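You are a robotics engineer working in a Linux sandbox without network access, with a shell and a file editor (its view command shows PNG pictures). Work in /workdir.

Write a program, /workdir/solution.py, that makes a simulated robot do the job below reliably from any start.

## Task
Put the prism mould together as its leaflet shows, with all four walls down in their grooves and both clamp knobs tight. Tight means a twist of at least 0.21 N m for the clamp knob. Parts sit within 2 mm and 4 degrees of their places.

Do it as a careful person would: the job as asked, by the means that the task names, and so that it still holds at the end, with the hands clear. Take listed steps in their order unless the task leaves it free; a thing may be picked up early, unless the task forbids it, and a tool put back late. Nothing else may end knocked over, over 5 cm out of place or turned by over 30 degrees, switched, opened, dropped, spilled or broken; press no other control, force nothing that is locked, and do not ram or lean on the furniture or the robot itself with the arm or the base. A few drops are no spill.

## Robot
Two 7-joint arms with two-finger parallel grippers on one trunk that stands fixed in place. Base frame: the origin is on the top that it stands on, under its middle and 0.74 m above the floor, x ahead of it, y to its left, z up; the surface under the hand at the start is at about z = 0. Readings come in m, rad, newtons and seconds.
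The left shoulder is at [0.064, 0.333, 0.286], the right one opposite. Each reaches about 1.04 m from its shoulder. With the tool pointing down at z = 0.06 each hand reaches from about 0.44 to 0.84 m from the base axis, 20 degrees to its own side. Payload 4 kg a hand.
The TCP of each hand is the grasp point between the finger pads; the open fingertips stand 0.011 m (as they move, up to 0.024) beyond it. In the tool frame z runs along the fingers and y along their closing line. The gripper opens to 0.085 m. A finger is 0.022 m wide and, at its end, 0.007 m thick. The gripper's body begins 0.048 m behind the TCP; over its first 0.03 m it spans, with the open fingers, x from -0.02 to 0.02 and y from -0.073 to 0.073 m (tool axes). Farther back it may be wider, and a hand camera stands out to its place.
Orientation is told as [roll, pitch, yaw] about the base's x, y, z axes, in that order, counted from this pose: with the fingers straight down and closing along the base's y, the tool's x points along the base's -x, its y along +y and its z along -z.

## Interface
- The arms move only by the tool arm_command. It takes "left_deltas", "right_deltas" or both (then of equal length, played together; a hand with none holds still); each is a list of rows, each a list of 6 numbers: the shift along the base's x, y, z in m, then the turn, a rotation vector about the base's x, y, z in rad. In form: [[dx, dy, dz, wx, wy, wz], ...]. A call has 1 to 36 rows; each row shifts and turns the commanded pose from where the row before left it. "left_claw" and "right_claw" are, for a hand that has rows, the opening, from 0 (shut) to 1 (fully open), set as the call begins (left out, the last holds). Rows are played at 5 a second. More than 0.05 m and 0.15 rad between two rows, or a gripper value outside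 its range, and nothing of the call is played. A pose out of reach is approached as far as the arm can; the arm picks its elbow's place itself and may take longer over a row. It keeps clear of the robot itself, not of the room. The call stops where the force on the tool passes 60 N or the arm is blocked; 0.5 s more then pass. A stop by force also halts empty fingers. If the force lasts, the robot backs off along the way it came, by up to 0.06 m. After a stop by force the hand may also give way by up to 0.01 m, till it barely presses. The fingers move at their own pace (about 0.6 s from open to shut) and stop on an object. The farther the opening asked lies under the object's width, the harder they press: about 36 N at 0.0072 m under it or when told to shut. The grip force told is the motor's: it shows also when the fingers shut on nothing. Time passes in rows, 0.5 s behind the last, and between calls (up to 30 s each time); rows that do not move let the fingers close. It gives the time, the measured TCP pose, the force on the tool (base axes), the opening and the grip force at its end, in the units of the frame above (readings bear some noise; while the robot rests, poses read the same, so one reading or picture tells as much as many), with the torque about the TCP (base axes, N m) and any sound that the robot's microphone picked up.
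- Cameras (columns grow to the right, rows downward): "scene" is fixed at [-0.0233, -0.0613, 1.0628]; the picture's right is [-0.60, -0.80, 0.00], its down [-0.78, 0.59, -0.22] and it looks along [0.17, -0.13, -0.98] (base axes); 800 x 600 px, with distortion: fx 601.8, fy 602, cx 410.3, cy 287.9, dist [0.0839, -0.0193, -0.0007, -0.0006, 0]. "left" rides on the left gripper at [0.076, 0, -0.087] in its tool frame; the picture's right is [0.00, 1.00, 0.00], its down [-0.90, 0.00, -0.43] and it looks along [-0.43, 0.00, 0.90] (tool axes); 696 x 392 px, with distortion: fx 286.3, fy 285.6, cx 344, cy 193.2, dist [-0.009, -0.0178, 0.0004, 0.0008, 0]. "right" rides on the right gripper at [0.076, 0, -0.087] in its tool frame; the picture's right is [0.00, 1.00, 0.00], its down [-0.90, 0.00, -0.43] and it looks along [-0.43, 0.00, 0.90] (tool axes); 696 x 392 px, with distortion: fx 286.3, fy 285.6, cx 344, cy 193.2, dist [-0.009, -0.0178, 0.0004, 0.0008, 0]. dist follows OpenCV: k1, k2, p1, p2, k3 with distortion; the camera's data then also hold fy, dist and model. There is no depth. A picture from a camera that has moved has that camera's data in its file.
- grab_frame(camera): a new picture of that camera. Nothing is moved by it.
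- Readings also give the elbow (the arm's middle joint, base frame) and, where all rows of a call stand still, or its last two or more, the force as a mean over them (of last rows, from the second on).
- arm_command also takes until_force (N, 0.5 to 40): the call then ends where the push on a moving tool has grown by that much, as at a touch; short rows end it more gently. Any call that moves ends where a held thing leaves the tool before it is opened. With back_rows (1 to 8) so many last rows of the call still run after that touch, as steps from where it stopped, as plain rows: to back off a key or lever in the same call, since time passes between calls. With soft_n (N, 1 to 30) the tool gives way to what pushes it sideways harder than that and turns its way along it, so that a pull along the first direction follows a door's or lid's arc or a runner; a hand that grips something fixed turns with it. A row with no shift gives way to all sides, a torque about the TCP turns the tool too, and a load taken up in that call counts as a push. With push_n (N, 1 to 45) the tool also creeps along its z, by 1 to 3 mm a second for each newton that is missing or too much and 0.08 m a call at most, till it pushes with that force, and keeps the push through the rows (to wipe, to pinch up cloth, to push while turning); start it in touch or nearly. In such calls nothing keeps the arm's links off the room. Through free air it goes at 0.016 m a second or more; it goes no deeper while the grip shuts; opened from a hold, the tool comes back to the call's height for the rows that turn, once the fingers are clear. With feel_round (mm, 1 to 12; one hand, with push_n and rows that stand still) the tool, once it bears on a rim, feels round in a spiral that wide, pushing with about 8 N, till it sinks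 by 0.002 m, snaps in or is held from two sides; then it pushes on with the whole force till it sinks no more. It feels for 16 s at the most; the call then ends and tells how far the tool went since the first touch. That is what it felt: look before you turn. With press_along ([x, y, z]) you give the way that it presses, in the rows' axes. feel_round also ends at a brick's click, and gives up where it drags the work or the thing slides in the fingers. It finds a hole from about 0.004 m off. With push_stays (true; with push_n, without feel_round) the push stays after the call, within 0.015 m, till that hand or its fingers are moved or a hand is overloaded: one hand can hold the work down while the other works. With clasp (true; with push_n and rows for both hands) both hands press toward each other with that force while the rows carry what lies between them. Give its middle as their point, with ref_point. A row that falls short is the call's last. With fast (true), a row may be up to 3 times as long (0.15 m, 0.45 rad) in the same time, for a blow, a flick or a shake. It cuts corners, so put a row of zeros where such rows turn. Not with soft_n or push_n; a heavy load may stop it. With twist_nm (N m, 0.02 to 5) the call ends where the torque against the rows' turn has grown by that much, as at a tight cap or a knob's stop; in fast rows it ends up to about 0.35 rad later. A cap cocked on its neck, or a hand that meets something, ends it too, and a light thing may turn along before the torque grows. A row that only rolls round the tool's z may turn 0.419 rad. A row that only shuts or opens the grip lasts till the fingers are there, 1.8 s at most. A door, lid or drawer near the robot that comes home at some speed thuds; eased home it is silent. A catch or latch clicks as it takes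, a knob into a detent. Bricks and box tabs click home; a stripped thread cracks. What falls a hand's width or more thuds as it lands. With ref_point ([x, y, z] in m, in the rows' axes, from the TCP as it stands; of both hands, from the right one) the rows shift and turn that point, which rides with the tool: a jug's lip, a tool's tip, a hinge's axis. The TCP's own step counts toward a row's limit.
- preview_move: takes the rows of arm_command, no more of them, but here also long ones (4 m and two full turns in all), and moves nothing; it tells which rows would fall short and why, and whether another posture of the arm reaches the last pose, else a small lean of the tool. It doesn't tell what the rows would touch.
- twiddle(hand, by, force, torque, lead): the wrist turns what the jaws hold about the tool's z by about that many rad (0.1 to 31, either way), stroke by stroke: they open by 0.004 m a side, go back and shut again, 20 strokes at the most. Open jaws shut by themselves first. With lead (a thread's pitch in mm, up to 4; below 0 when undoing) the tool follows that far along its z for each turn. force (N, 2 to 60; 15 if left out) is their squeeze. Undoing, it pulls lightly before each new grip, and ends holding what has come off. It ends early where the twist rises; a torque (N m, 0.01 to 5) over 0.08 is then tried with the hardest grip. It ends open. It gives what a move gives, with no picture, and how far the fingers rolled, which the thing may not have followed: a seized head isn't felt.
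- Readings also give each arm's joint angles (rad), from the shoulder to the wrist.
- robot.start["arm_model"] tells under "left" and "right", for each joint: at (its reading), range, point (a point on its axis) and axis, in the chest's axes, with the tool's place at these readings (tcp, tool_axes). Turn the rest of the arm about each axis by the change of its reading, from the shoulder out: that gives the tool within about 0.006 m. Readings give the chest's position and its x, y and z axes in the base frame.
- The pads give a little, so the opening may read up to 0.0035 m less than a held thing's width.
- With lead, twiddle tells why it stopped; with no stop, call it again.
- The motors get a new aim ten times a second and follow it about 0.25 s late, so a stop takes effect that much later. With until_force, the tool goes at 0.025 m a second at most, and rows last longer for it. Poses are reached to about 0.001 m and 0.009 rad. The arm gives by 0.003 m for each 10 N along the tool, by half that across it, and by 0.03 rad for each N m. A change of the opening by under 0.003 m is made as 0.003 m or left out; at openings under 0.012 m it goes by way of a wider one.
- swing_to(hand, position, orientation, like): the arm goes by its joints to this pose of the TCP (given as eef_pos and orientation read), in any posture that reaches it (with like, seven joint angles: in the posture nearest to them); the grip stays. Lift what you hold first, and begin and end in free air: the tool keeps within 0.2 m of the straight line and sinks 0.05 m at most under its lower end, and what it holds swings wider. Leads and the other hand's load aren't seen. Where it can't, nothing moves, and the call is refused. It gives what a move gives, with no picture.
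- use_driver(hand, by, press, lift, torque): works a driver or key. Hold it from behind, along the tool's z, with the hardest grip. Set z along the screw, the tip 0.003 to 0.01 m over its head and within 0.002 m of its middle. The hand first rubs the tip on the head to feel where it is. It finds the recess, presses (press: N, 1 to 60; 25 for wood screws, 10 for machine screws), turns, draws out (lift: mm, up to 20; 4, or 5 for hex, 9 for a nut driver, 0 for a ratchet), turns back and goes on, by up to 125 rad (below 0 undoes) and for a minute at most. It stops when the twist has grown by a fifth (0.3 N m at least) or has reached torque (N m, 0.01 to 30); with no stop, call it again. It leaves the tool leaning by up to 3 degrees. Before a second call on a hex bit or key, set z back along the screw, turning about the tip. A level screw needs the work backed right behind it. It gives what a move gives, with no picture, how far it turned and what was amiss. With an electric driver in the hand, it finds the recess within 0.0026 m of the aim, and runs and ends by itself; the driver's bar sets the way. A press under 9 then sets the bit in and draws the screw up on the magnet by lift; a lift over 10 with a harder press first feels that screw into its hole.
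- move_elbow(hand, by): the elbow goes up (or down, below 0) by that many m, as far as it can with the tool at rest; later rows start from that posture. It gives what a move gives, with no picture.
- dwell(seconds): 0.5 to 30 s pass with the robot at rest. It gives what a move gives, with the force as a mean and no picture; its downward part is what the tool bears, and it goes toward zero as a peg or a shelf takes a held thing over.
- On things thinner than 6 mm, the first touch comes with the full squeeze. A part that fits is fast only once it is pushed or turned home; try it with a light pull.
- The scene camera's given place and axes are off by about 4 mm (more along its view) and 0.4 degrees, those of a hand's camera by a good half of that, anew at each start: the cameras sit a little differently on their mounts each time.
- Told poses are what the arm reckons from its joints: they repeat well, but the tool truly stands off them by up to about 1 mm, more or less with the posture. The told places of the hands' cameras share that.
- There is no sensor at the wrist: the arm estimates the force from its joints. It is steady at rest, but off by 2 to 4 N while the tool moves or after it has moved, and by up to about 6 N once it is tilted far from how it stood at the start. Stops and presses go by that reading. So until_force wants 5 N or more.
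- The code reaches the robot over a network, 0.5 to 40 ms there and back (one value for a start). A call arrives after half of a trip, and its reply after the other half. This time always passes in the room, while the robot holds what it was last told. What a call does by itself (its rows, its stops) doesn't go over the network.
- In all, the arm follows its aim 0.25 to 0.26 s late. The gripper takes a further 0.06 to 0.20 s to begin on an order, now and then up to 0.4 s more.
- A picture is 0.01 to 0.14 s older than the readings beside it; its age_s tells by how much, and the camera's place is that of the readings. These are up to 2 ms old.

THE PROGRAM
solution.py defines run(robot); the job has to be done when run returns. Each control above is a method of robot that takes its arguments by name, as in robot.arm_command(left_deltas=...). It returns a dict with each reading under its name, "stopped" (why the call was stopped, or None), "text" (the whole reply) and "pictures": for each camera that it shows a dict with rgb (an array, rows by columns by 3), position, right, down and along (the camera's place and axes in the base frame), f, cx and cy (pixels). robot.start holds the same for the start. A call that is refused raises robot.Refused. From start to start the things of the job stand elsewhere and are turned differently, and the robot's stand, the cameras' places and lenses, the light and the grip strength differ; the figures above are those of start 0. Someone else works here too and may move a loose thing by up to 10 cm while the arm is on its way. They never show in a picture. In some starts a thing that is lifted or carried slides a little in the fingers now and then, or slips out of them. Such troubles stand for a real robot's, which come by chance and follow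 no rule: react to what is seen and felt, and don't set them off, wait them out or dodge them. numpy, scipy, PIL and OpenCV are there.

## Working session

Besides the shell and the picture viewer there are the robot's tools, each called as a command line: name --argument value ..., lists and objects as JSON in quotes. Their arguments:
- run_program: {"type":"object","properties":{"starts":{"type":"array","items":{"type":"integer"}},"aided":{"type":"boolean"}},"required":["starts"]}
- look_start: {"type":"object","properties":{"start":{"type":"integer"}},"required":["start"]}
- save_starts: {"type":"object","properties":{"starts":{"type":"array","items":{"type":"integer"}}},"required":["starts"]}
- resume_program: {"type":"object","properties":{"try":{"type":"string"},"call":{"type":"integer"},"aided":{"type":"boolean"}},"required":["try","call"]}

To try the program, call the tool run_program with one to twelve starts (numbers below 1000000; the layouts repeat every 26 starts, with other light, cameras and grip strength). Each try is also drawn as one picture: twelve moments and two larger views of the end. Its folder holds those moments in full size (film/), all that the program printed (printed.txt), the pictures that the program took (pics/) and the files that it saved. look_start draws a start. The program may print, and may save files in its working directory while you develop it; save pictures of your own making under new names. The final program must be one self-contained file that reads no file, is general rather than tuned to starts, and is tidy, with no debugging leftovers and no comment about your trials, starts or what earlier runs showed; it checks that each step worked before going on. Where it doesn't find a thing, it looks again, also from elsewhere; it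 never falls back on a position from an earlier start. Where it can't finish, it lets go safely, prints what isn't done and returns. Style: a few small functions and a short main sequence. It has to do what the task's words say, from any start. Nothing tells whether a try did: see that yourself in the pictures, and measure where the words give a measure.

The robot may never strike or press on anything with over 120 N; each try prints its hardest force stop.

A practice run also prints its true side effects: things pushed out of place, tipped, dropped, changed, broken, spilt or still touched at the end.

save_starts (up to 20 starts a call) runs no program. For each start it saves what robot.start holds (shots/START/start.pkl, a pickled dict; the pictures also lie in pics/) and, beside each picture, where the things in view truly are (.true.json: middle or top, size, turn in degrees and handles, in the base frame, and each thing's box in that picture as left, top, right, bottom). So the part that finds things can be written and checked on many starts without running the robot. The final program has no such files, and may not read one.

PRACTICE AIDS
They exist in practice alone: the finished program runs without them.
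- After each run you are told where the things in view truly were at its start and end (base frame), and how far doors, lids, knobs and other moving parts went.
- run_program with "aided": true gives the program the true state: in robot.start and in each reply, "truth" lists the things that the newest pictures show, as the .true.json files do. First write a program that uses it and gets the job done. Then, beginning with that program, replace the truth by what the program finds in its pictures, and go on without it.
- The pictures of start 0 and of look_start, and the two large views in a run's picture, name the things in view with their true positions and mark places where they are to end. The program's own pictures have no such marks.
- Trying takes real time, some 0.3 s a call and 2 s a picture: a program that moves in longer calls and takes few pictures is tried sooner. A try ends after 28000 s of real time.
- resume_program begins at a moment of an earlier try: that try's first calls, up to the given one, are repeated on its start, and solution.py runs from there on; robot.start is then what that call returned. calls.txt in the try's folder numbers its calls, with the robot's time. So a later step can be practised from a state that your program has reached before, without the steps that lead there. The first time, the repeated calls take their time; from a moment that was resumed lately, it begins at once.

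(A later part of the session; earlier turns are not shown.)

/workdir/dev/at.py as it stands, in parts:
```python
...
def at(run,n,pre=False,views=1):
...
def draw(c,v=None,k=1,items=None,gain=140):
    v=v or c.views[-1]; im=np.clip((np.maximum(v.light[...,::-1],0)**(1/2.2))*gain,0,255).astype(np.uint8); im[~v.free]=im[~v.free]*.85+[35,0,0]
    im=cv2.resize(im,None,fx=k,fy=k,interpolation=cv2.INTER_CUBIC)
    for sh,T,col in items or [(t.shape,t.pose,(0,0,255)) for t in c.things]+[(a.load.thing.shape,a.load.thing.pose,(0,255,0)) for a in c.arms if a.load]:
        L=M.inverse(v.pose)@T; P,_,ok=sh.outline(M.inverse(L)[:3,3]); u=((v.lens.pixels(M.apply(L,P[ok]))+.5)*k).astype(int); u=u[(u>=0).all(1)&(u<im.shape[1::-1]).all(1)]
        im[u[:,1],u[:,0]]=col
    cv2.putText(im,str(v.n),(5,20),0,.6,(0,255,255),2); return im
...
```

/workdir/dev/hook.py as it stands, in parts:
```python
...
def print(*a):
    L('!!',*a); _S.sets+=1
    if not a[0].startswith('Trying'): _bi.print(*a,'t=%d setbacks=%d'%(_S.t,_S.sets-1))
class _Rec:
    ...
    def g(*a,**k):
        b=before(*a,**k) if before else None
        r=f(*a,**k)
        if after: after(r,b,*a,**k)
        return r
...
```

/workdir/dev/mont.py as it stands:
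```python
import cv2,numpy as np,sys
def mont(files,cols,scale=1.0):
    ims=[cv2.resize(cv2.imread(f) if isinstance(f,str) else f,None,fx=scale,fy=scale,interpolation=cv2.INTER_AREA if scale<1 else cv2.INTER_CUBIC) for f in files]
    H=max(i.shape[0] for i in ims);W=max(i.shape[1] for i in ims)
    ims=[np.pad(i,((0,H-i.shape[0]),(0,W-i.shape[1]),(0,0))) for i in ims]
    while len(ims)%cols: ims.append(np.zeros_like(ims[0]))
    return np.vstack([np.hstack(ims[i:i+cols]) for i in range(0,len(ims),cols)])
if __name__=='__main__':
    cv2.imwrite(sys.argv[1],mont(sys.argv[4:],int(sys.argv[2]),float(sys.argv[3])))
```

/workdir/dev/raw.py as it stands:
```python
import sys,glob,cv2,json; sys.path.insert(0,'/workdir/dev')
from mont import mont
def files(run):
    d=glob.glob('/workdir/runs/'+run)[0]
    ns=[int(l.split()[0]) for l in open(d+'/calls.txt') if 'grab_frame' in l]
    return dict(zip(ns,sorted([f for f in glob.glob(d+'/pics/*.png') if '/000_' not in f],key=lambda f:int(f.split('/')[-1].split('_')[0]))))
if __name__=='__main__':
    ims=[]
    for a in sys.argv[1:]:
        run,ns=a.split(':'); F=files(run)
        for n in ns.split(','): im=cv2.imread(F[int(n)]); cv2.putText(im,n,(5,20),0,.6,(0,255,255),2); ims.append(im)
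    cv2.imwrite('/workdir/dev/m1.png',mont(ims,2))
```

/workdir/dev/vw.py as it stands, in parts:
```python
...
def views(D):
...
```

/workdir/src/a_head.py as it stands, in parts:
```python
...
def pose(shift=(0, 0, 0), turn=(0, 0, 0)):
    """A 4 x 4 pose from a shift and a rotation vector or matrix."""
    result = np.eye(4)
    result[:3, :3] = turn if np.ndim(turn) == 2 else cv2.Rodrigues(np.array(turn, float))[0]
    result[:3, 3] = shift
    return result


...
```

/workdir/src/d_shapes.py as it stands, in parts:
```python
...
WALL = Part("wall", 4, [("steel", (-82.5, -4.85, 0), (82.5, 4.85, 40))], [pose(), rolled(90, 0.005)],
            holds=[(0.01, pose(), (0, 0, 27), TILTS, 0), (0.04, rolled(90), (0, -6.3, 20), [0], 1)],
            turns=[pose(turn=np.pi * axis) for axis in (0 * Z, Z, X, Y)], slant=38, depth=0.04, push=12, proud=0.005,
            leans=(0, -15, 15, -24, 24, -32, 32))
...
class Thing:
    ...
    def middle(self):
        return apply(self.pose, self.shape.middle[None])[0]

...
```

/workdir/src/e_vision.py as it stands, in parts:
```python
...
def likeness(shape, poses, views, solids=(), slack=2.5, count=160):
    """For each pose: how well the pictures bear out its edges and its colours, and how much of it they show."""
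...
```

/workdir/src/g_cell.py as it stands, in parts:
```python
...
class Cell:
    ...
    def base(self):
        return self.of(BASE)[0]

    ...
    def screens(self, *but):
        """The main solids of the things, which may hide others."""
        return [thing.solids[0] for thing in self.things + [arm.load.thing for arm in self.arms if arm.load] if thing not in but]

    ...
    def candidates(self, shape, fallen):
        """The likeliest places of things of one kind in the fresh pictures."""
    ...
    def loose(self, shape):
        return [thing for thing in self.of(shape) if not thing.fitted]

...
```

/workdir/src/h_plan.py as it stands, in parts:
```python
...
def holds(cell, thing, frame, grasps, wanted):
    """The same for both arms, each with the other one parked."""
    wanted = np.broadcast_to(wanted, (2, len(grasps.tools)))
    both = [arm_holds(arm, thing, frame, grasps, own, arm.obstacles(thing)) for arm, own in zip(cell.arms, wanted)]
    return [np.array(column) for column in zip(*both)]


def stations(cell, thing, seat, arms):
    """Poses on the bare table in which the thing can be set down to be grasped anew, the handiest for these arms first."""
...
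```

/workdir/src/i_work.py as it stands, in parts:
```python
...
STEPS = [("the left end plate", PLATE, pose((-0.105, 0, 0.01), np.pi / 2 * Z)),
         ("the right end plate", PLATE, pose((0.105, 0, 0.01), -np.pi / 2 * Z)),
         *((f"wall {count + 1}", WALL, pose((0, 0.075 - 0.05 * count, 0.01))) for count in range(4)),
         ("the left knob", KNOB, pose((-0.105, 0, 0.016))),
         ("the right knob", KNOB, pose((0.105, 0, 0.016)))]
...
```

run_program --starts '[182,185,198,201,202,183,187,190,191,195,206,189]' --aided true

```text
start 182: the program ran to its end; ended at 1116 s after 389 calls; force stops 0; side effects: none; picture: runs/027_start182/film.png
truly, at the start (base frame, m): grooved end plate middle [0.249, -0.346, 0.02], turned 94.0 degrees; grooved end plate middle [0.141, -0.672, 0.02], turned -80.0 degrees; mould wall middle [0.228, -0.011, 0.02], turned 1.0 degrees; mould wall middle [0.37, 0.069, 0.02], turned 112.0 degrees; mould wall middle [0.236, 0.12, 0.02], turned -86.0 degrees; mould wall middle [0.148, 0.122, 0.02], turned 92.0 degrees; clamp knob middle [0.32, -0.427, 0.012], turned -8.0 degrees; prism mould leaflet middle [0.568, -0.251, 0.133], turned -99.0 degrees; mortar prism middle [0.6, 0.246, 0.02], turned -85.0 degrees; knob peg block middle [0.18, -0.459, 0.013], turned -85.0 degrees; mortar prism middle [0.6, 0.308, 0.02], turned -92.0 degrees; prism mould base middle [0.255, -0.17, 0.014], turned -90.0 degrees
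truly, at the end (base frame, m): grooved end plate middle [0.255, -0.27, 0.03], turned -90.0 degrees; grooved end plate middle [0.255, -0.07, 0.03], turned 90.0 degrees; mould wall middle [0.231, -0.169, 0.03], turned -90.0 degrees; mould wall middle [0.33, -0.17, 0.03], turned 90.0 degrees; mould wall middle [0.28, -0.169, 0.03], turned -90.0 degrees; mould wall middle [0.181, -0.17, 0.03], turned 90.0 degrees; clamp knob middle [0.255, -0.065, 0.047], turned 141.0 degrees; clamp knob middle [0.255, -0.275, 0.047], turned -84.0 degrees
The mould is assembled and both knobs are tight. t=1115 setbacks=0

start 185: the program ran to its end; ended at 1135 s after 413 calls; force stops 0; side effects: none; picture: runs/027_start185/film.png
truly, at the start (base frame, m): grooved end plate middle [0.253, -0.02, 0.02], turned 41.0 degrees; grooved end plate middle [0.061, 0.137, 0.02], turned -102.0 degrees; mould wall middle [0.263, 0.36, 0.02], turned -121.0 degrees; mould wall middle [0.494, 0.577, 0.02], turned -57.0 degrees; mould wall middle [0.489, 0.377, 0.02], turned -141.0 degrees; mould wall middle [0.329, 0.468, 0.02], turned 132.0 degrees; clamp knob middle [0.113, -0.137, 0.02], turned -164.0 degrees; clamp knob middle [0.186, -0.219, 0.012], turned -46.0 degrees; prism mould leaflet middle [0.605, 0.046, 0.133], turned -140.0 degrees; prism mould base middle [0.343, 0.194, 0.014], turned -135.0 degrees; knob peg block middle [0.152, -0.121, 0.013], turned -161.0 degrees
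truly, at the end (base frame, m): grooved end plate middle [0.413, 0.265, 0.03], turned 44.0 degrees; grooved end plate middle [0.273, 0.124, 0.03], turned -135.0 degrees; mould wall middle [0.29, 0.247, 0.03], turned -135.0 degrees; mould wall middle [0.396, 0.141, 0.03], turned -135.0 degrees; mould wall middle [0.36, 0.177, 0.03], turned -135.0 degrees; mould wall middle [0.326, 0.212, 0.03], turned 45.0 degrees; clamp knob middle [0.417, 0.268, 0.047], turned -91.0 degrees; clamp knob middle [0.269, 0.12, 0.047], turned -41.0 degrees
The mould is assembled and both knobs are tight. t=1135 setbacks=1

start 198: the program ran to its end; ended at 757 s after 379 calls; force stops 0; side effects: none; picture: runs/027_start198/film.png
truly, at the start (base frame, m): grooved end plate middle [0.229, 0.008, 0.02], turned -149.0 degrees; grooved end plate middle [0.177, -0.064, 0.02], turned -129.0 degrees; mould wall middle [0.443, 0.339, 0.02], turned -30.0 degrees; mould wall middle [0.213, 0.409, 0.02], turned 61.0 degrees; mould wall middle [0.443, 0.472, 0.02], turned -76.0 degrees; mould wall middle [0.609, 0.308, 0.02], turned -73.0 degrees; clamp knob middle [0.044, -0.145, 0.012], turned 77.0 degrees; clamp knob middle [0.113, 0.135, 0.012], turned 166.0 degrees; prism mould leaflet middle [0.576, -0.041, 0.133], turned -141.0 degrees; prism mould base middle [0.343, 0.194, 0.014], turned -135.0 degrees
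truly, at the end (base frame, m): grooved end plate middle [0.414, 0.265, 0.03], turned 45.0 degrees; grooved end plate middle [0.272, 0.124, 0.03], turned -135.0 degrees; mould wall middle [0.396, 0.142, 0.03], turned -135.0 degrees; mould wall middle [0.325, 0.212, 0.03], turned 45.0 degrees; mould wall middle [0.361, 0.177, 0.03], turned -135.0 degrees; mould wall middle [0.609, 0.309, 0.02], turned -73.0 degrees; clamp knob middle [0.044, -0.145, 0.012], turned 77.0 degrees; clamp knob middle [0.113, 0.135, 0.012], turned 166.0 degrees
Not done: wall 4, the left knob, the right knob. t=757 setbacks=17

start 201: the program ran to its end; ended at 1124 s after 397 calls; force stops 0; side effects: none; picture: runs/027_start201/film.png
truly, at the start (base frame, m): grooved end plate middle [0.361, -0.228, 0.02], turned 89.0 degrees; grooved end plate middle [0.267, -0.324, 0.02], turned -87.0 degrees; mould wall middle [0.332, 0.292, 0.02], turned -88.0 degrees; mould wall middle [0.43, 0.032, 0.02], turned -88.0 degrees; mould wall middle [0.122, 0.191, 0.02], turned -22.0 degrees; mould wall middle [0.45, 0.241, 0.02], turned -84.0 degrees; clamp knob middle [0.421, -0.331, 0.012], turned -119.0 degrees; clamp knob middle [0.125, -0.269, 0.012], turned -93.0 degrees; prism mould leaflet middle [0.629, -0.022, 0.133], turned -97.0 degrees; mortar prism middle [0.65, 0.396, 0.02], turned -85.0 degrees; mortar prism middle [0.65, 0.458, 0.02], turned -92.0 degrees; prism mould base middle [0.305, -0.02, 0.014], turned -90.0 degrees; knob peg block middle [0.305, -0.41, 0.013], turned -90.0 degrees; mortar prism middle [0.65, 0.52, 0.02], turned -87.0 degrees
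truly, at the end (base frame, m): grooved end plate middle [0.305, 0.08, 0.03], turned 90.0 degrees; grooved end plate middle [0.305, -0.119, 0.03], turned -89.0 degrees; mould wall middle [0.33, -0.02, 0.03], turned -90.0 degrees; mould wall middle [0.23, -0.021, 0.03], turned -90.0 degrees; mould wall middle [0.38, -0.019, 0.03], turned -90.0 degrees; mould wall middle [0.28, -0.021, 0.03], turned 90.0 degrees; clamp knob middle [0.305, 0.085, 0.047], turned -38.0 degrees; clamp knob middle [0.305, -0.125, 0.047], turned 5.0 degrees
The mould is assembled and both knobs are tight. t=1123 setbacks=1

start 202: the program ran to its end; ended at 1133 s after 399 calls; force stops 0; side effects: none; picture: runs/027_start202/film.png
truly, at the start (base frame, m): grooved end plate middle [0.383, -0.464, 0.02], turned 80.0 degrees; grooved end plate middle [0.222, -0.699, 0.02], turned -89.0 degrees; mould wall middle [0.214, 0.063, 0.02], turned -140.0 degrees; mould wall middle [0.464, -0.074, 0.02], turned -89.0 degrees; mould wall middle [0.418, 0.022, 0.02], turned -97.0 degrees; mould wall middle [0.096, -0.116, 0.02], turned 38.0 degrees; clamp knob middle [0.443, -0.312, 0.012], turned 45.0 degrees; knob peg block middle [0.305, -0.61, 0.013], turned -90.0 degrees; mortar prism middle [0.65, 0.196, 0.02], turned -85.0 degrees; prism mould leaflet middle [0.599, -0.332, 0.133], turned -87.0 degrees; mortar prism middle [0.65, 0.258, 0.02], turned -92.0 degrees; prism mould base middle [0.305, -0.22, 0.014], turned -90.0 degrees
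truly, at the end (base frame, m): grooved end plate middle [0.305, -0.12, 0.03], turned 89.0 degrees; grooved end plate middle [0.305, -0.32, 0.03], turned -90.0 degrees; mould wall middle [0.28, -0.221, 0.03], turned -90.0 degrees; mould wall middle [0.38, -0.22, 0.03], turned -90.0 degrees; mould wall middle [0.33, -0.221, 0.03], turned -90.0 degrees; mould wall middle [0.23, -0.22, 0.03], turned 90.0 degrees; clamp knob middle [0.305, -0.325, 0.047], turned 53.0 degrees; clamp knob middle [0.305, -0.115, 0.047], turned 96.0 degrees; knob peg block middle [0.305, -0.61, 0.013], turned -90.0 degrees
The mould is assembled and both knobs are tight. t=1132 setbacks=0

start 183: the program ran to its end; ended at 1199 s after 431 calls; force stops 0; side effects: none; picture: runs/027_start183/film.png
truly, at the start (base frame, m): grooved end plate middle [0.163, -0.085, 0.02], turned -140.0 degrees; grooved end plate middle [0.146, -0.16, 0.02], turned -137.0 degrees; mould wall middle [0.431, 0.363, 0.02], turned -154.0 degrees; mould wall middle [0.177, 0.381, 0.02], turned 101.0 degrees; mould wall middle [0.444, 0.28, 0.02], turned -125.0 degrees; mould wall middle [0.649, 0.214, 0.02], turned -22.0 degrees; clamp knob middle [0.034, 0.103, 0.012], turned 177.0 degrees; clamp knob middle [0.082, -0.231, 0.012], turned -34.0 degrees; prism mould leaflet middle [0.484, -0.04, 0.133], turned -133.0 degrees; prism mould base middle [0.272, 0.124, 0.014], turned -135.0 degrees
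truly, at the end (base frame, m): grooved end plate middle [0.201, 0.053, 0.03], turned -135.0 degrees; grooved end plate middle [0.342, 0.194, 0.03], turned 44.0 degrees; mould wall middle [0.325, 0.07, 0.03], turned -135.0 degrees; mould wall middle [0.218, 0.177, 0.03], turned -135.0 degrees; mould wall middle [0.289, 0.106, 0.03], turned -135.0 degrees; mould wall middle [0.254, 0.142, 0.03], turned 45.0 degrees; clamp knob middle [0.198, 0.049, 0.047], turned -32.0 degrees; clamp knob middle [0.347, 0.198, 0.047], turned 3.0 degrees
The mould is assembled and both knobs are tight. t=1199 setbacks=0

start 187: the program ran to its end; ended at 1103 s after 388 calls; force stops 0; side effects: none; picture: runs/027_start187/film.png
truly, at the start (base frame, m): grooved end plate middle [0.458, -0.454, 0.02], turned -40.0 degrees; grooved end plate middle [0.223, -0.386, 0.02], turned -61.0 degrees; mould wall middle [0.099, -0.075, 0.02], turned 70.0 degrees; mould wall middle [0.16, 0.109, 0.02], turned -108.0 degrees; mould wall middle [0.235, 0.129, 0.02], turned -100.0 degrees; mould wall middle [0.351, 0.083, 0.02], turned 157.0 degrees; clamp knob middle [0.238, -0.613, 0.012], turned -63.0 degrees; clamp knob middle [0.472, -0.249, 0.012], turned -14.0 degrees; prism mould leaflet middle [0.621, -0.14, 0.133], turned -88.0 degrees; knob peg block middle [0.305, -0.51, 0.013], turned -90.0 degrees; prism mould base middle [0.305, -0.12, 0.014], turned -90.0 degrees
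truly, at the end (base frame, m): grooved end plate middle [0.305, -0.02, 0.03], turned 90.0 degrees; grooved end plate middle [0.305, -0.22, 0.03], turned -90.0 degrees; mould wall middle [0.23, -0.119, 0.03], turned 90.0 degrees; mould wall middle [0.28, -0.119, 0.03], turned -90.0 degrees; mould wall middle [0.33, -0.12, 0.03], turned -90.0 degrees; mould wall middle [0.38, -0.119, 0.03], turned 90.0 degrees; clamp knob middle [0.305, -0.225, 0.047], turned 142.0 degrees; clamp knob middle [0.305, -0.015, 0.047], turned -42.0 degrees; knob peg block middle [0.305, -0.51, 0.013], turned -90.0 degrees
The mould is assembled and both knobs are tight. t=1103 setbacks=0

start 190: the program ran to its end; ended at 1232 s after 450 calls; force stops 0; side effects: none; picture: runs/027_start190/film.png
truly, at the start (base frame, m): grooved end plate middle [0.129, -0.191, 0.02], turned -94.0 degrees; grooved end plate middle [0.376, -0.146, 0.02], turned -72.0 degrees; mould wall middle [0.255, 0.311, 0.02], turned 108.0 degrees; mould wall middle [0.362, 0.508, 0.02], turned -4.0 degrees; mould wall middle [0.428, 0.343, 0.02], turned -108.0 degrees; mould wall middle [0.134, 0.104, 0.02], turned 85.0 degrees; clamp knob middle [0.169, -0.343, 0.012], turned -166.0 degrees; clamp knob middle [0.177, -0.263, 0.012], turned 175.0 degrees; prism mould leaflet middle [0.635, 0.12, 0.133], turned -94.0 degrees; knob peg block middle [0.305, -0.31, 0.013], turned -90.0 degrees; prism mould base middle [0.305, 0.08, 0.014], turned -90.0 degrees; mortar prism middle [0.65, 0.496, 0.02], turned -85.0 degrees
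truly, at the end (base frame, m): grooved end plate middle [0.305, -0.02, 0.03], turned -90.0 degrees; grooved end plate middle [0.305, 0.18, 0.03], turned 89.0 degrees; mould wall middle [0.231, 0.081, 0.03], turned 90.0 degrees; mould wall middle [0.33, 0.079, 0.03], turned -90.0 degrees; mould wall middle [0.281, 0.079, 0.03], turned -90.0 degrees; mould wall middle [0.38, 0.08, 0.03], turned 90.0 degrees; clamp knob middle [0.305, 0.185, 0.047], turned 0.0 degrees; clamp knob middle [0.305, -0.025, 0.047], turned 9.0 degrees
The mould is assembled and both knobs are tight. t=1231 setbacks=2

start 191: the program ran to its end; ended at 1099 s after 388 calls; force stops 0; side effects: none; picture: runs/027_start191/film.png
truly, at the start (base frame, m): grooved end plate middle [0.335, -0.457, 0.02], turned 74.0 degrees; grooved end plate middle [0.295, -0.745, 0.02], turned -124.0 degrees; mould wall middle [0.305, 0.016, 0.02], turned -77.0 degrees; mould wall middle [0.077, -0.117, 0.02], turned 90.0 degrees; mould wall middle [0.196, 0.081, 0.02], turned -59.0 degrees; mould wall middle [0.4, 0.041, 0.02], turned -78.0 degrees; clamp knob middle [0.179, -0.598, 0.012], turned -127.0 degrees; clamp knob middle [0.429, -0.373, 0.012], turned -77.0 degrees; knob peg block middle [0.305, -0.61, 0.013], turned -90.0 degrees; prism mould leaflet middle [0.598, -0.191, 0.133], turned -90.0 degrees; prism mould base middle [0.305, -0.22, 0.014], turned -90.0 degrees; mortar prism middle [0.65, 0.196, 0.02], turned -85.0 degrees
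truly, at the end (base frame, m): grooved end plate middle [0.305, -0.12, 0.03], turned 90.0 degrees; grooved end plate middle [0.305, -0.319, 0.03], turned -90.0 degrees; mould wall middle [0.38, -0.22, 0.03], turned -90.0 degrees; mould wall middle [0.23, -0.22, 0.03], turned 90.0 degrees; mould wall middle [0.28, -0.22, 0.03], turned -90.0 degrees; mould wall middle [0.33, -0.22, 0.03], turned -90.0 degrees; clamp knob middle [0.305, -0.115, 0.047], turned 53.0 degrees; clamp knob middle [0.305, -0.325, 0.047], turned -174.0 degrees; knob peg block middle [0.305, -0.61, 0.013], turned -90.0 degrees
The mould is assembled and both knobs are tight. t=1098 setbacks=0

start 195: the program ran to its end; ended at 1347 s after 496 calls; force stops 0; side effects: none; picture: runs/027_start195/film.png
truly, at the start (base frame, m): grooved end plate middle [0.261, -0.378, 0.02], turned -158.0 degrees; grooved end plate middle [0.456, -0.212, 0.02], turned -54.0 degrees; mould wall middle [0.157, -0.181, 0.02], turned 138.0 degrees; mould wall middle [-0.104, -0.024, 0.02], turned 129.0 degrees; mould wall middle [0.054, -0.23, 0.02], turned 133.0 degrees; mould wall middle [0.147, 0.285, 0.02], turned 27.0 degrees; clamp knob middle [0.614, -0.348, 0.012], turned -168.0 degrees; clamp knob middle [0.484, -0.304, 0.012], turned -60.0 degrees; knob peg block middle [0.506, -0.357, 0.013], turned -45.0 degrees; prism mould leaflet middle [0.451, 0.138, 0.133], turned -39.0 degrees; prism mould base middle [0.23, -0.081, 0.014], turned -45.0 degrees
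truly, at the end (base frame, m): grooved end plate middle [0.16, -0.011, 0.03], turned 135.0 degrees; grooved end plate middle [0.301, -0.152, 0.03], turned -45.0 degrees; mould wall middle [0.212, -0.098, 0.03], turned 135.0 degrees; mould wall middle [0.178, -0.134, 0.03], turned -45.0 degrees; mould wall middle [0.247, -0.063, 0.03], turned 135.0 degrees; mould wall middle [0.283, -0.028, 0.03], turned -45.0 degrees; clamp knob middle [0.156, -0.007, 0.047], turned -86.0 degrees; clamp knob middle [0.304, -0.156, 0.047], turned 94.0 degrees; mortar prism middle [0.136, 0.501, 0.02], turned -47.0 degrees; mortar prism middle [0.18, 0.457, 0.02], turned -40.0 degrees
The mould is assembled and both knobs are tight. t=1347 setbacks=4

start 206: the program ran to its end; ended at 1693 s after 707 calls; force stops 0; side effects: none; picture: runs/027_start206/film.png
truly, at the start (base frame, m): grooved end plate middle [0.29, -0.438, 0.02], turned 89.0 degrees; grooved end plate middle [0.352, -0.555, 0.02], turned -117.0 degrees; mould wall middle [0.409, 0.073, 0.02], turned 27.0 degrees; mould wall middle [0.217, -0.002, 0.02], turned 135.0 degrees; mould wall middle [0.073, 0.08, 0.02], turned 94.0 degrees; mould wall middle [0.035, -0.15, 0.02], turned -91.0 degrees; clamp knob middle [0.315, -0.737, 0.012], turned -105.0 degrees; clamp knob middle [0.189, -0.522, 0.012], turned -147.0 degrees; prism mould leaflet middle [0.503, -0.234, 0.133], turned -87.0 degrees; mortar prism middle [0.6, 0.146, 0.02], turned -85.0 degrees; prism mould base middle [0.255, -0.27, 0.014], turned -90.0 degrees; mortar prism middle [0.6, 0.208, 0.02], turned -92.0 degrees; knob peg block middle [0.221, -0.707, 0.013], turned -96.0 degrees; mortar prism middle [0.6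, 0.27, 0.02], turned -87.0 degrees
truly, at the end (base frame, m): grooved end plate middle [0.255, -0.17, 0.03], turned 90.0 degrees; grooved end plate middle [0.256, -0.369, 0.03], turned -89.0 degrees; mould wall middle [0.33, -0.269, 0.03], turned 90.0 degrees; mould wall middle [0.28, -0.269, 0.03], turned -90.0 degrees; mould wall middle [0.23, -0.27, 0.03], turned -90.0 degrees; mould wall middle [0.18, -0.271, 0.03], turned -90.0 degrees; clamp knob middle [0.255, -0.165, 0.047], turned 136.0 degrees; clamp knob middle [0.255, -0.375, 0.047], turned 149.0 degrees; knob peg block middle [0.221, -0.707, 0.013], turned -96.0 degrees
The mould is assembled and both knobs are tight. t=1692 setbacks=15

start 189: the program ran to its end; ended at 1140 s after 412 calls; force stops 0; side effects: none; picture: runs/027_start189/film.png
truly, at the start (base frame, m): grooved end plate middle [0.44, -0.448, 0.02], turned 10.0 degrees; grooved end plate middle [0.254, -0.361, 0.02], turned -9.0 degrees; mould wall middle [0.149, -0.073, 0.02], turned -68.0 degrees; mould wall middle [0.375, 0.09, 0.02], turned 6.0 degrees; mould wall middle [0.41, 0.178, 0.02], turned -178.0 degrees; mould wall middle [0.199, 0.114, 0.02], turned -85.0 degrees; clamp knob middle [0.309, -0.595, 0.012], turned -108.0 degrees; clamp knob middle [0.146, -0.316, 0.012], turned -138.0 degrees; prism mould leaflet middle [0.608, -0.076, 0.133], turned -95.0 degrees; knob peg block middle [0.239, -0.545, 0.013], turned -76.0 degrees; prism mould base middle [0.305, -0.12, 0.014], turned -90.0 degrees
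truly, at the end (base frame, m): grooved end plate middle [0.305, -0.02, 0.03], turned 90.0 degrees; grooved end plate middle [0.305, -0.22, 0.03], turned -90.0 degrees; mould wall middle [0.33, -0.119, 0.03], turned -90.0 degrees; mould wall middle [0.38, -0.12, 0.03], turned -90.0 degrees; mould wall middle [0.28, -0.119, 0.03], turned 90.0 degrees; mould wall middle [0.23, -0.119, 0.03], turned -90.0 degrees; clamp knob middle [0.305, -0.225, 0.047], turned 49.0 degrees; clamp knob middle [0.305, -0.015, 0.047], turned -44.0 degrees; knob peg block middle [0.239, -0.545, 0.013], turned -76.0 degrees
The mould is assembled and both knobs are tight. t=1140 setbacks=1
```

```bash
cd /workdir/dev; ./sb 027; ./lg 027_start198 200 300 | cut -c1-190 | head -50
```

```text
== 027_start182
389 The mould is assembled and both knobs are tight.
== 027_start183
430 The mould is assembled and both knobs are tight.
== 027_start185
141 left arm was stopped: stopped in row 5 (left hand): held thing left tool |413 The mould is assembled and both knobs are tight.
== 027_start187
388 The mould is assembled and both knobs are tight.
== 027_start189
117 left arm was stopped: stopped in row 5 (left hand): held thing left tool |412 The mould is assembled and both knobs are tight.
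== 027_start190
110 left arm did not get there: stopped (left hand): held thing left tool |135 right arm did not get there: stopped (right hand): held thing left tool |450 The mould is assembled and both knobs are tight.
== 027_start191
388 The mould is assembled and both knobs are tight.
== 027_start195
78 right hand met something on its way. |120 end plate is not where it was. |276 left arm was stopped: stopped in row 3 (left hand): held thing left tool |319 left arm did not get there: stopped (left hand): held thing left tool |496 The mould is assembled and both knobs are tight.
== 027_start198
175 left arm was stopped: stopped in row 4 (left hand): held thing left tool |246 no wall can be reached. |251 wall is not where it was. x5 |287 fingers did not shut on wall. |296 wall is not where it was. x2 |312 fingers did not shut on wall. |320 wall lies otherwise than was thought. x3 |353 fingers did not shut on wall. |363 wall is not where it was. x2 |379 Not done: wall 4, left knob, right knob.
== 027_start201
102 right arm was stopped: stopped in row 3 (right hand): held thing left tool |397 The mould is assembled and both knobs are tight.
== 027_start202
399 The mould is assembled and both knobs are tight.
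== 027_start206
116 right arm did not get there: stopped (right hand): held thing left tool |136 fingers did not shut on end plate. x6 |221 left arm was stopped: it fell short. |230 end plate lies otherwise than was thought. |237 right hand met something on its way. x2 |252 end plate is not where it was. |355 left arm did not get there: stopped (left hand): held thing left tool x3 |707 The mould is assembled and both knobs are tight.
202 390 inspect [0.04 0.01 -0.09 0.13 0.83 -0.45] 0.0099 wall at [360.7 176.4 78.5] yaw 45.0 tilt 0.2 | err [-0.3 -0.6 0.5] yaw -135.0 tilt 0
202 390 base 0.71 base at [342.9 194.3 5.2] yaw -134.9 tilt 0.0 | err [-0.1 0.3 -8.8] yaw -135.0 tilt 0
206 411 touch [0.87 0.35 12.17 3.93 -1.31 -0.34] [-1. -1.5 -1.5]
209 416 inserted [0.27 0.05 0.27 2.51 0.1 -0.34] [0.6 0.2 -2.8]
209 416 let go [360.6 176.59 10. ] [0.27 0.05 0.27 2.51 0.1 -0.34]
213 422 take left wall [212.49 409.49 20. ] grasp 160 tilt 25 [-0.74 0.62 0. 2.35 -0.23 0.61 -0.09]
218 432 confirm 0.73 wall at [212.6 409.4 20. ] yaw -119.0 tilt 0.0 | err [-0.4 0.4 0. ] yaw 61.0 tilt 0
222 438 confirm 0.81 wall at [212.7 408.8 20. ] yaw -119.2 tilt 0.0 | err [-0.3 -0.2 0. ] yaw 61.0 tilt 0
225 444 width 0.0099 25.2
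228 446 inspect [-0.53 -0.13 -0.89 -0.91 0.45 -2.14] 0.0099 wall at [212.3 408.9 107.2] yaw -119.0 tilt 0.4 | err [0.3 -0.1 0.2] yaw 61.0 tilt 0
231 450 inspect [-0.08 -0.12 0.02 -0.68 -0.28 -0.72] 0.0099 wall at [324.7 212.4 153. ] yaw -135.0 tilt 0.3 | err [-0.3 0.4 -0. ] yaw 45.0 tilt 1
235 456 inspect [-0.04 -0.02 -0. 0.58 -0.32 2.48] 0.0099 wall at [324.8 211.9 78.3] yaw -135.2 tilt 0.3 | err [-0.2 -0.1 0.3] yaw 45.0 tilt 1
235 456 base 0.48 base at [342.9 194.3 5.2] yaw -135.0 tilt 0.0 | err [-0.1 0.3 -8.8] yaw -135.0 tilt 0
239 478 touch [-0.75 -0.83 11.96 -0.7 0.93 -2.46] [-0.6 0.4 -1.5]
242 484 inserted [-0.05 0.27 0.06 -1.34 0.29 -0.03] [0.5 0.2 -3.7]
242 484 let go [325.22 211.93 10. ] [-0.05 0.27 0.06 -1.34 0.29 -0.03]
246 491 !! Trying again: no wall can be reached.
246 491 detect ['wall'] 1 cpu 1.2
246 491 take left wall [401.85 288.41 71.83] grasp 0 tilt 10 [0.03 0.52 0. 2. -0.13 0.77 -0.72]
251 498 !! Trying again: the wall is not where it was.
251 498 detect ['wall'] 1 cpu 1.3
251 498 take right wall [288.37 256.1 20. ] grasp 41 tilt 0 [1.2 1.02 -0. 1.07 0. 1.05 -0.35]
259 516 confirm 0.46 wall at [285. 265.5 20. ] yaw 43.9 tilt 0.0 | err [-40. 53.5 -10. ] yaw 45.0 tilt 0
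263 522 !! Trying again: the wall is not where it was.
264 526 detect ['wall'] 1 cpu 1.1
264 526 take right wall [336.88 317.29 29.56] grasp 48 tilt 1 [1.18 1.17 -0. 0.69 0.01 1.29 -0.4 ]
268 531 !! Trying again: the wall is not where it was.
268 531 detect ['wall'] 1 cpu 1.3
268 531 take right wall [280.61 266.21 29.26] grasp 0 tilt 9 [1.23 0.91 -0. 1.3 0.04 0.77 2.66]
272 545 !! Trying again: the wall is not where it was.
272 545 detect ['wall'] 1 cpu 1.4
272 545 take right wall [237.94 217.54 29.78] grasp 0 tilt 13 [1.2 1.05 -0. 1.01 -0.1 1.29 -0.38]
276 558 !! Trying again: the wall is not where it was.
276 558 detect ['wall'] 1 cpu 1.4
276 558 take right wall [314.23 294.64 20. ] grasp 40 tilt 0 [1.18 1.14 -0. 0.79 0. 1.21 -0.4 ]
280 563 confirm 0.57 wall at [311.3 293.3 20. ] yaw -134.0 tilt 0.0 | err [-13.7 81.3 -10. ] yaw 45.0 tilt 0
284 569 confirm 0.51 wall at [311.4 293.2 20. ] yaw -134.2 tilt 0.0 | err [-13.6 81.2 -10. ] yaw 45.0 tilt 0
287 573 !! Trying again: the fingers did not shut on the wall.
288 577 take right wall [311.4 293.24 20. ] grasp 0 tilt 12 [1.23 0.98 -0. 1.2 0.13 0.78 2.63]
292 588 confirm 0.40 wall at [311.5 294.7 20. ] yaw 44.2 tilt 0.0 | err [-13.5 82.7 -10. ] yaw 45.0 tilt 0
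296 594 !! Trying again: the wall is not where it was.
297 599 detect ['wall'] 1 cpu 1.5
297 599 take right wall [230.07 213.88 20. ] grasp 0 tilt 12 [1.21 1.03 -0. 1.07 -0.09 1.23 -0.39]
```

```bash
cd /workdir/dev; export OMP_NUM_THREADS=1; ./lg 027_start198 240 400 xxx | grep found | cut -c1-100; cat > t44.py <<'EOF'
from at import *
import time
c=at('027_start198',246,pre=True,views=1); th=c.loose(WALL)[0]; seat=c.base.pose@STEPS[5][2]; g=WALL.grasps
print(th.middle,th.attempts,seat[:3,3])
tk,_=holds(c,th,th.pose,g,g.costs<99); print('taking',np.isfinite(tk).sum(1),(tk+g.costs).min(1))
pt,_=holds(c,th,seat,g,g.uses=='fit'); print('putting',np.isfinite(pt).sum(1),(pt+g.costs).min(1),[(i,g.costs[i].round(1)) for i in np.flatnonzero(np.isfinite(pt[1]))][:10])
for k in range(6):
    st=list(stations(c,th,seat,c.arms)); o=[]
    for s in st:
        p=holds(c,th,s,g,np.isfinite(tk)&(g.costs<7))[0]; on=holds(c,th,s,g,np.isfinite(pt)&(g.costs<7))[0]
        o.append('(%.2f %.2f) %.0f %.0f'%(*s[:2,3],p.min(),on.min()))
    print(*o,sep='; ')
print(''.join(''.join('#' if x else '.' for x in r[25:90])+'\n' for r in (c.bare > 0.6 * c.seen + 0.05)[15:62:2]))
EOF
python3 t44.py; python3 at.py 027_start198:246,251,264,276
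```

```text
246 491 found wall 0.61 [401.85 288.41 71.83] [0.04 0.04 1. ]
251 498 found wall 0.51 [288.37 256.1 20. ] [0. 0. 1.]
264 526 found wall 0.53 [336.88 317.29 29.56] [0.01 0.01 1. ]
268 531 found wall 0.62 [280.61 266.21 29.26] [0.06 -0.04 1. ]
272 545 found wall 0.67 [237.94 217.54 29.78] [0.01 -0.01 1. ]
276 558 found wall 0.70 [314.23 294.64 20. ] [-0. -0. 1.]
297 599 found wall 0.55 [230.07 213.88 20. ] [-0. 0. 1.]
301 612 found wall 0.57 [261.42 246.23 20. ] [0. 0. 1.]
364 725 found wall 0.55 [334.49 316.91 20. ] [0. 0. 1.]
[0.44 0.16 0.03] 0 [0.29 0.25 0.01]
taking [0 0] [inf inf]
putting [84 79] [1.79 1.86] [(np.int64(0), np.float64(0.1)), (np.int64(1), np.float64(0.1)), (np.int64(2), np.float64(9.7)), (np.int64(3), np.float64(9.7)), (np.int64(8), np.float64(2.8)), (np.int64(9), np.float64(2.8)), (np.int64(10), np.float64(12.5)), (np.int64(11), np.float64(12.5)), (np.int64(13), np.float64(15.0)), (np.int64(16), np.float64(2.8))]
(0.38 -0.26) inf 1; (0.52 0.42) inf 1; (0.36 -0.36) inf 1; (0.36 0.48) inf 1; (0.28 -0.30) inf 1; (0.38 -0.26) inf 1; (0.68 0.32) inf 1; (0.28 0.54) inf 1; (0.62 0.44) inf 1; (0.52 0.42) inf 1; (0.52 0.52) inf 1; (0.28 -0.42) inf 2
(0.38 -0.26) inf 1; (0.52 0.42) inf 1; (0.36 -0.36) inf 1; (0.36 0.48) inf 1; (0.28 -0.30) inf 1; (0.38 -0.26) inf 1; (0.68 0.32) inf 1; (0.28 0.54) inf 1; (0.62 0.44) inf 1; (0.52 0.42) inf 1; (0.52 0.52) inf 1; (0.28 -0.42) inf 2
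(0.38 -0.26) inf 1; (0.52 0.42) inf 1; (0.36 -0.36) inf 1; (0.36 0.48) inf 1; (0.28 -0.30) inf 1; (0.38 -0.26) inf 1; (0.68 0.32) inf 1; (0.28 0.54) inf 1; (0.62 0.44) inf 1; (0.52 0.42) inf 1; (0.52 0.52) inf 1; (0.28 -0.42) inf 2
(0.38 -0.26) inf 1; (0.52 0.42) inf 1; (0.36 -0.36) inf 1; (0.36 0.48) inf 1; (0.28 -0.30) inf 1; (0.38 -0.26) inf 1; (0.68 0.32) inf 1; (0.28 0.54) inf 1; (0.62 0.44) inf 1; (0.52 0.42) inf 1; (0.52 0.52) inf 1; (0.28 -0.42) inf 2
(0.38 -0.26) inf 1; (0.52 0.42) inf 1; (0.36 -0.36) inf 1; (0.36 0.48) inf 1; (0.28 -0.30) inf 1; (0.38 -0.26) inf 1; (0.68 0.32) inf 1; (0.28 0.54) inf 1; (0.62 0.44) inf 1; (0.52 0.42) inf 1; (0.52 0.52) inf 1; (0.28 -0.42) inf 2
(0.38 -0.26) inf 1; (0.52 0.42) inf 1; (0.36 -0.36) inf 1; (0.36 0.48) inf 1; (0.28 -0.30) inf 1; (0.38 -0.26) inf 1; (0.68 0.32) inf 1; (0.28 0.54) inf 1; (0.62 0.44) inf 1; (0.52 0.42) inf 1; (0.52 0.52) inf 1; (0.28 -0.42) inf 2
................#############################....................
..............###############..################..................
............##########..####.....################................
..........##....######..####.....############....##..............
........#.......#######.####################......###............
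.......#####...######....###########...######....######..........
....###############.....###....######..##################........
..################....####...#########..#######.....##.####......
.########################...#......#......########.....##.###....
...######################.##....###.........###################..
.....############################.............###################
.......##########################...............#################
.........##############....########...............###############
...........#########........#########.........#..####.....#######
.............#####............#########.....##...#.....##########
...............###..............#########.###...#################
.................................################################
...................................###########....###############
.....................................#####.....##################
......................................###########################
.....................................#.##########################
.....................................#.##########################
.................................##..#.#########################.
...............................#######.####...################...
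```

View /workdir/dev/m1.png

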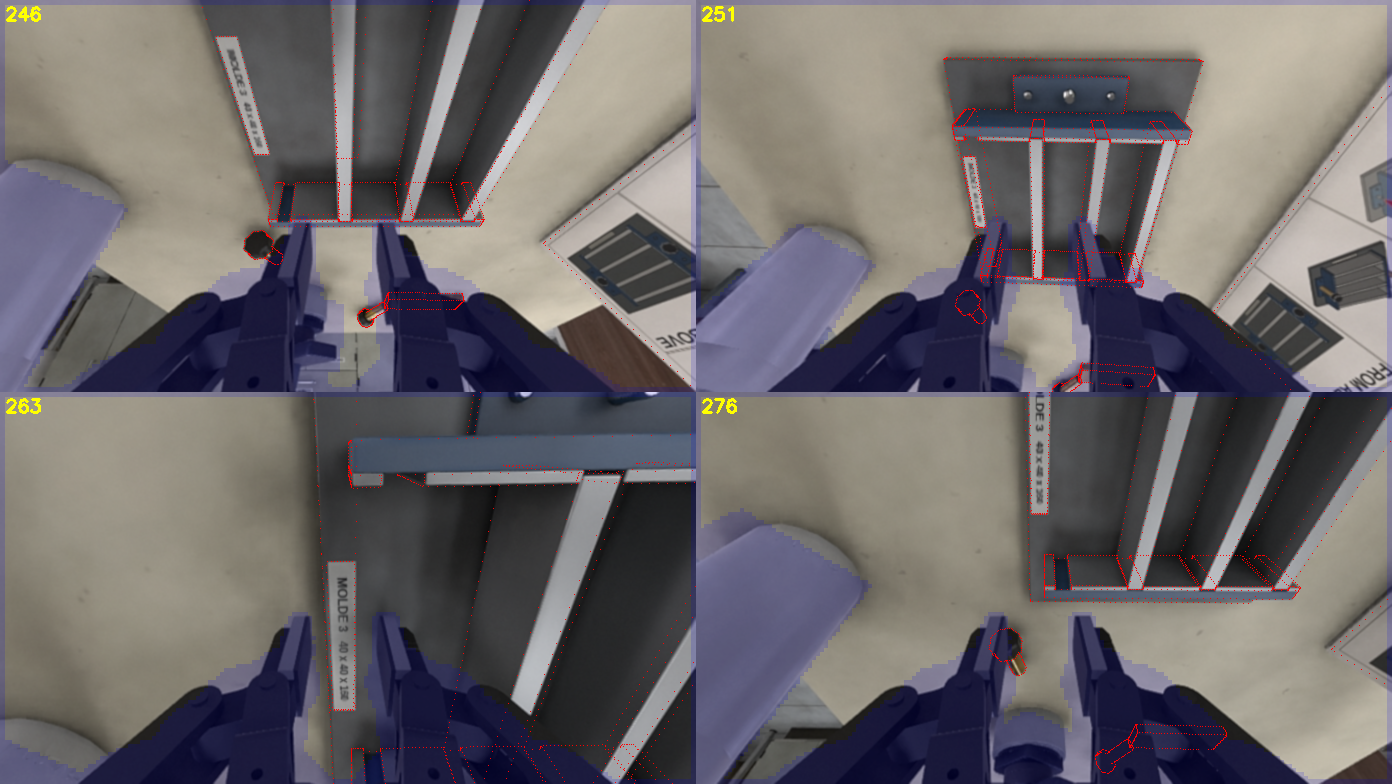

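```bash
cd /workdir/dev; export OMP_NUM_THREADS=1; ./lg 027_start198 0 200 xxx | grep -E "found|detect|!!|take" | cut -c1-130; python3 sv.py 027_start198 $(grep "detect" ../runs/027_start198/log.txt | sed -n 3p | awk '{print $1}'); cat sv.py
```

```text
 40 68 detect ['leaflet', 'base'] 10 cpu 4.3
 40 68 found base 0.85 [343.74 192.02 5.15] [-0. 0. 1.]
 40 68 found leaflet 0.64 [561.3 -24.85 133.41] [0. 0.88 0.47]
 45 87 detect ['leaflet', 'base'] 11 cpu 2.2
 45 87 found leaflet 0.63 [564.69 -28.54 133.41] [0. 0.88 0.47]
 70 144 detect ['leaflet', 'base'] 16 cpu 23.2
 70 144 found wall 0.86 [442.48 339.21 20. ] [-0. 0. 1.]
 70 144 found clamp knob 0.86 [112.68 135.24 12.85] [-0. 0.99 0.16]
 70 144 found peg block 0.83 [135.65 -173.57 6. ] [-0. -0. 1.]
 70 144 found wall 0.77 [442.72 472.07 20. ] [-0. -0. 1.]
 70 144 found wall 0.77 [608.92 307.76 20. ] [0. 0. 1.]
 70 144 found clamp knob 0.76 [43.22 -145.95 12.85] [0. 0.99 0.16]
 70 144 found wall 0.74 [212.49 409.49 20. ] [0. -0. 1.]
 70 144 found mortar prism 0.74 [880.75 244.25 20. ] [-0. -0. 1.]
 70 144 found mortar prism 0.73 [924.83 287.76 20. ] [-0. -0. 1.]
 70 144 found end plate 0.69 [228.01 7.47 20. ] [0. -0. 1.]
 70 144 found end plate 0.67 [176.29 -65.38 20. ] [-0. 0. 1.]
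 70 144 found mortar prism 0.61 [968.8 332.36 20. ] [-0. 0. 1.]
 70 144 take right end plate [228.01 7.47 20. ] grasp 1 tilt 12 [1.23 0.67 -0. 1.91 0.25 0.71 0.68]
101 219 take left end plate [176.29 -65.38 20. ] grasp 0 tilt 12 [1.17 0.72 0. 1.79 -0.14 0.82 -0.39]
133 274 take left wall [442.48 339.21 20. ] grasp 0 tilt 12 [0.06 0.71 0. 1.86 0.13 0.77 0.36]
163 333 take left wall [608.92 307.76 20. ] grasp 0 tilt 12 [0.15 0.92 0. 1.34 0.23 0.99 0.99]
175 351 !! Trying again: the left arm was stopped: stopped in row 4 (left hand): the held thing left the tool; the commanded pose 
176 352 detect ['wall'] 0 cpu 0.0
180 357 detect ['wall'] 1 cpu 0.8
180 357 found wall 0.70 [442.37 156.49 30. ] [-0.06 0.04 1. ]
180 357 take left wall [442.72 472.07 20. ] grasp 0 tilt 12 [-0.19 0.66 0. 1.99 0.41 0.55 1.15]
"sv.py RUN n: all views at call n, half size"
from at import *
c=at(sys.argv[1],int(sys.argv[2]),views=16)
ims=[cv2.resize(cv2.erode(draw(c,v),np.ones((2,2))),None,fx=.55,fy=.55,interpolation=cv2.INTER_AREA) for v in c.views]
m=np.dstack([np.clip(c.seen*100,0,255),np.clip(c.bare*200,0,255),c.table*120]).astype(np.uint8)[::-1,::-1]
cv2.imwrite('m1.png',mont(ims+[cv2.resize(m,ims[0].shape[1::-1],interpolation=0)],4))
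```

View /workdir/dev/m1.png

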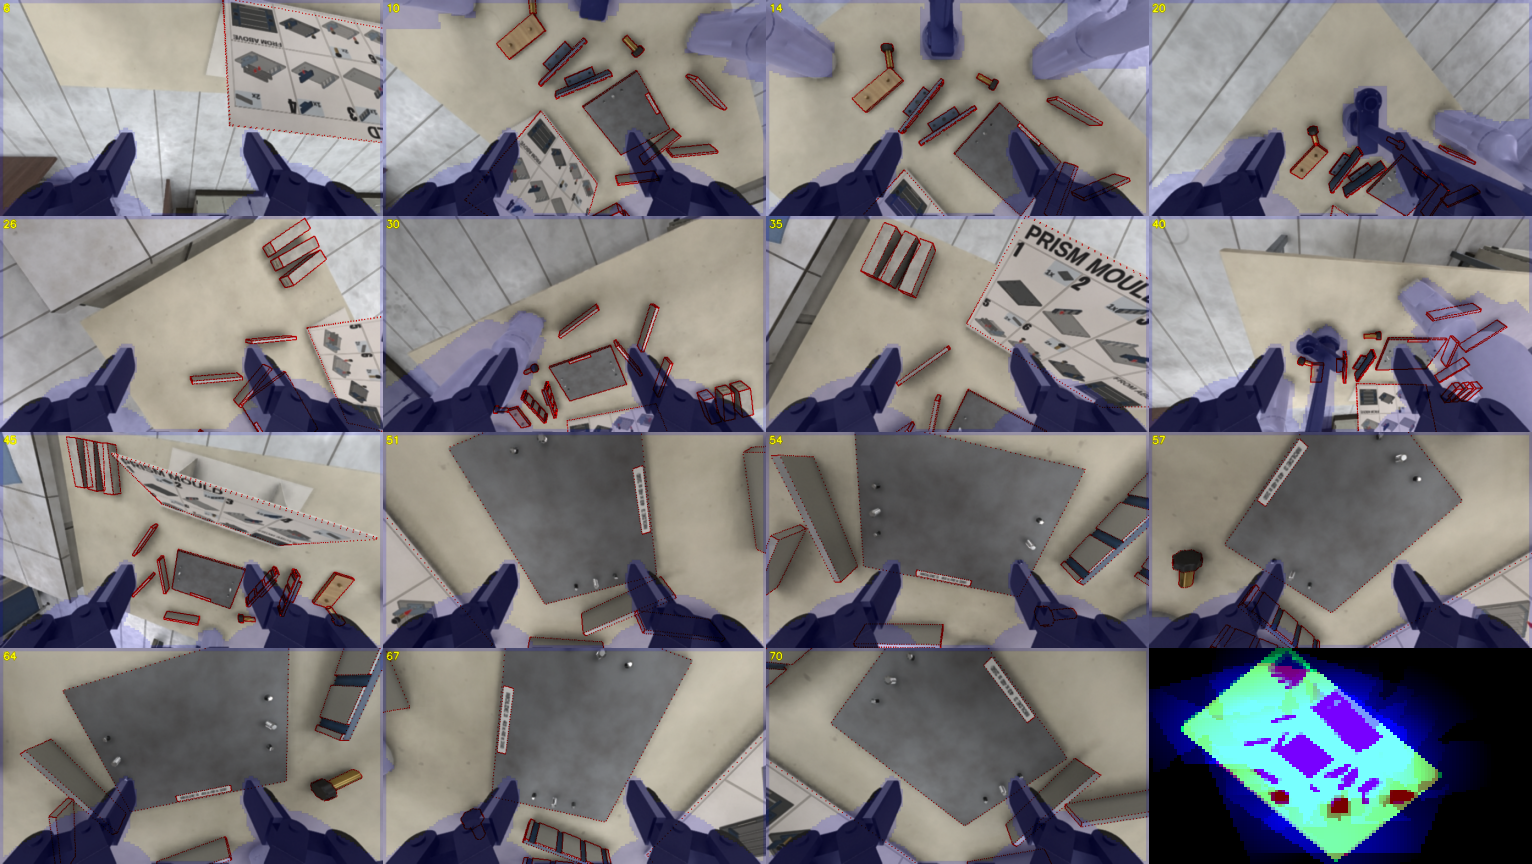

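```bash
cd /workdir/dev; export OMP_NUM_THREADS=1; cat > t45.py <<'EOF'
from at import *
ims=[]
for n in 180,246,272,276:
    c=at('027_start198',n,views=1); th=c.things[-1]; v=c.views[-1]
    print(n,th.middle,np.ravel(likeness(WALL,th.pose[None],[v],c.screens(th))))
    ims.append(cv2.erode(draw(c,items=[(WALL,th.pose,(0,0,255))]),np.ones((2,2))))
    if n==180:
        c.things.remove(th); print([(t.middle.round(2).tolist(),round(float(t.score),2)) for f in (0,1) for t in c.candidates(WALL,f)])
cv2.imwrite('m1.png',mont(ims,2))
EOF
python3 t45.py
```

```text
180 [0.44 0.16 0.03] [0.7  0.94 0.96]
[([0.43, 0.14, 0.02], 0.67), ([0.61, 0.31, 0.02], 0.69), ([0.44, 0.16, 0.03], 0.7), ([0.61, 0.31, 0.02], 0.69), ([0.48, 0.19, 0.07], 0.73)]
246 [0.4  0.29 0.07] [0.59 0.88 0.36]
272 [0.24 0.22 0.03] [0.67 0.88 0.43]
276 [0.31 0.29 0.02] [0.66 0.88 0.35]
```

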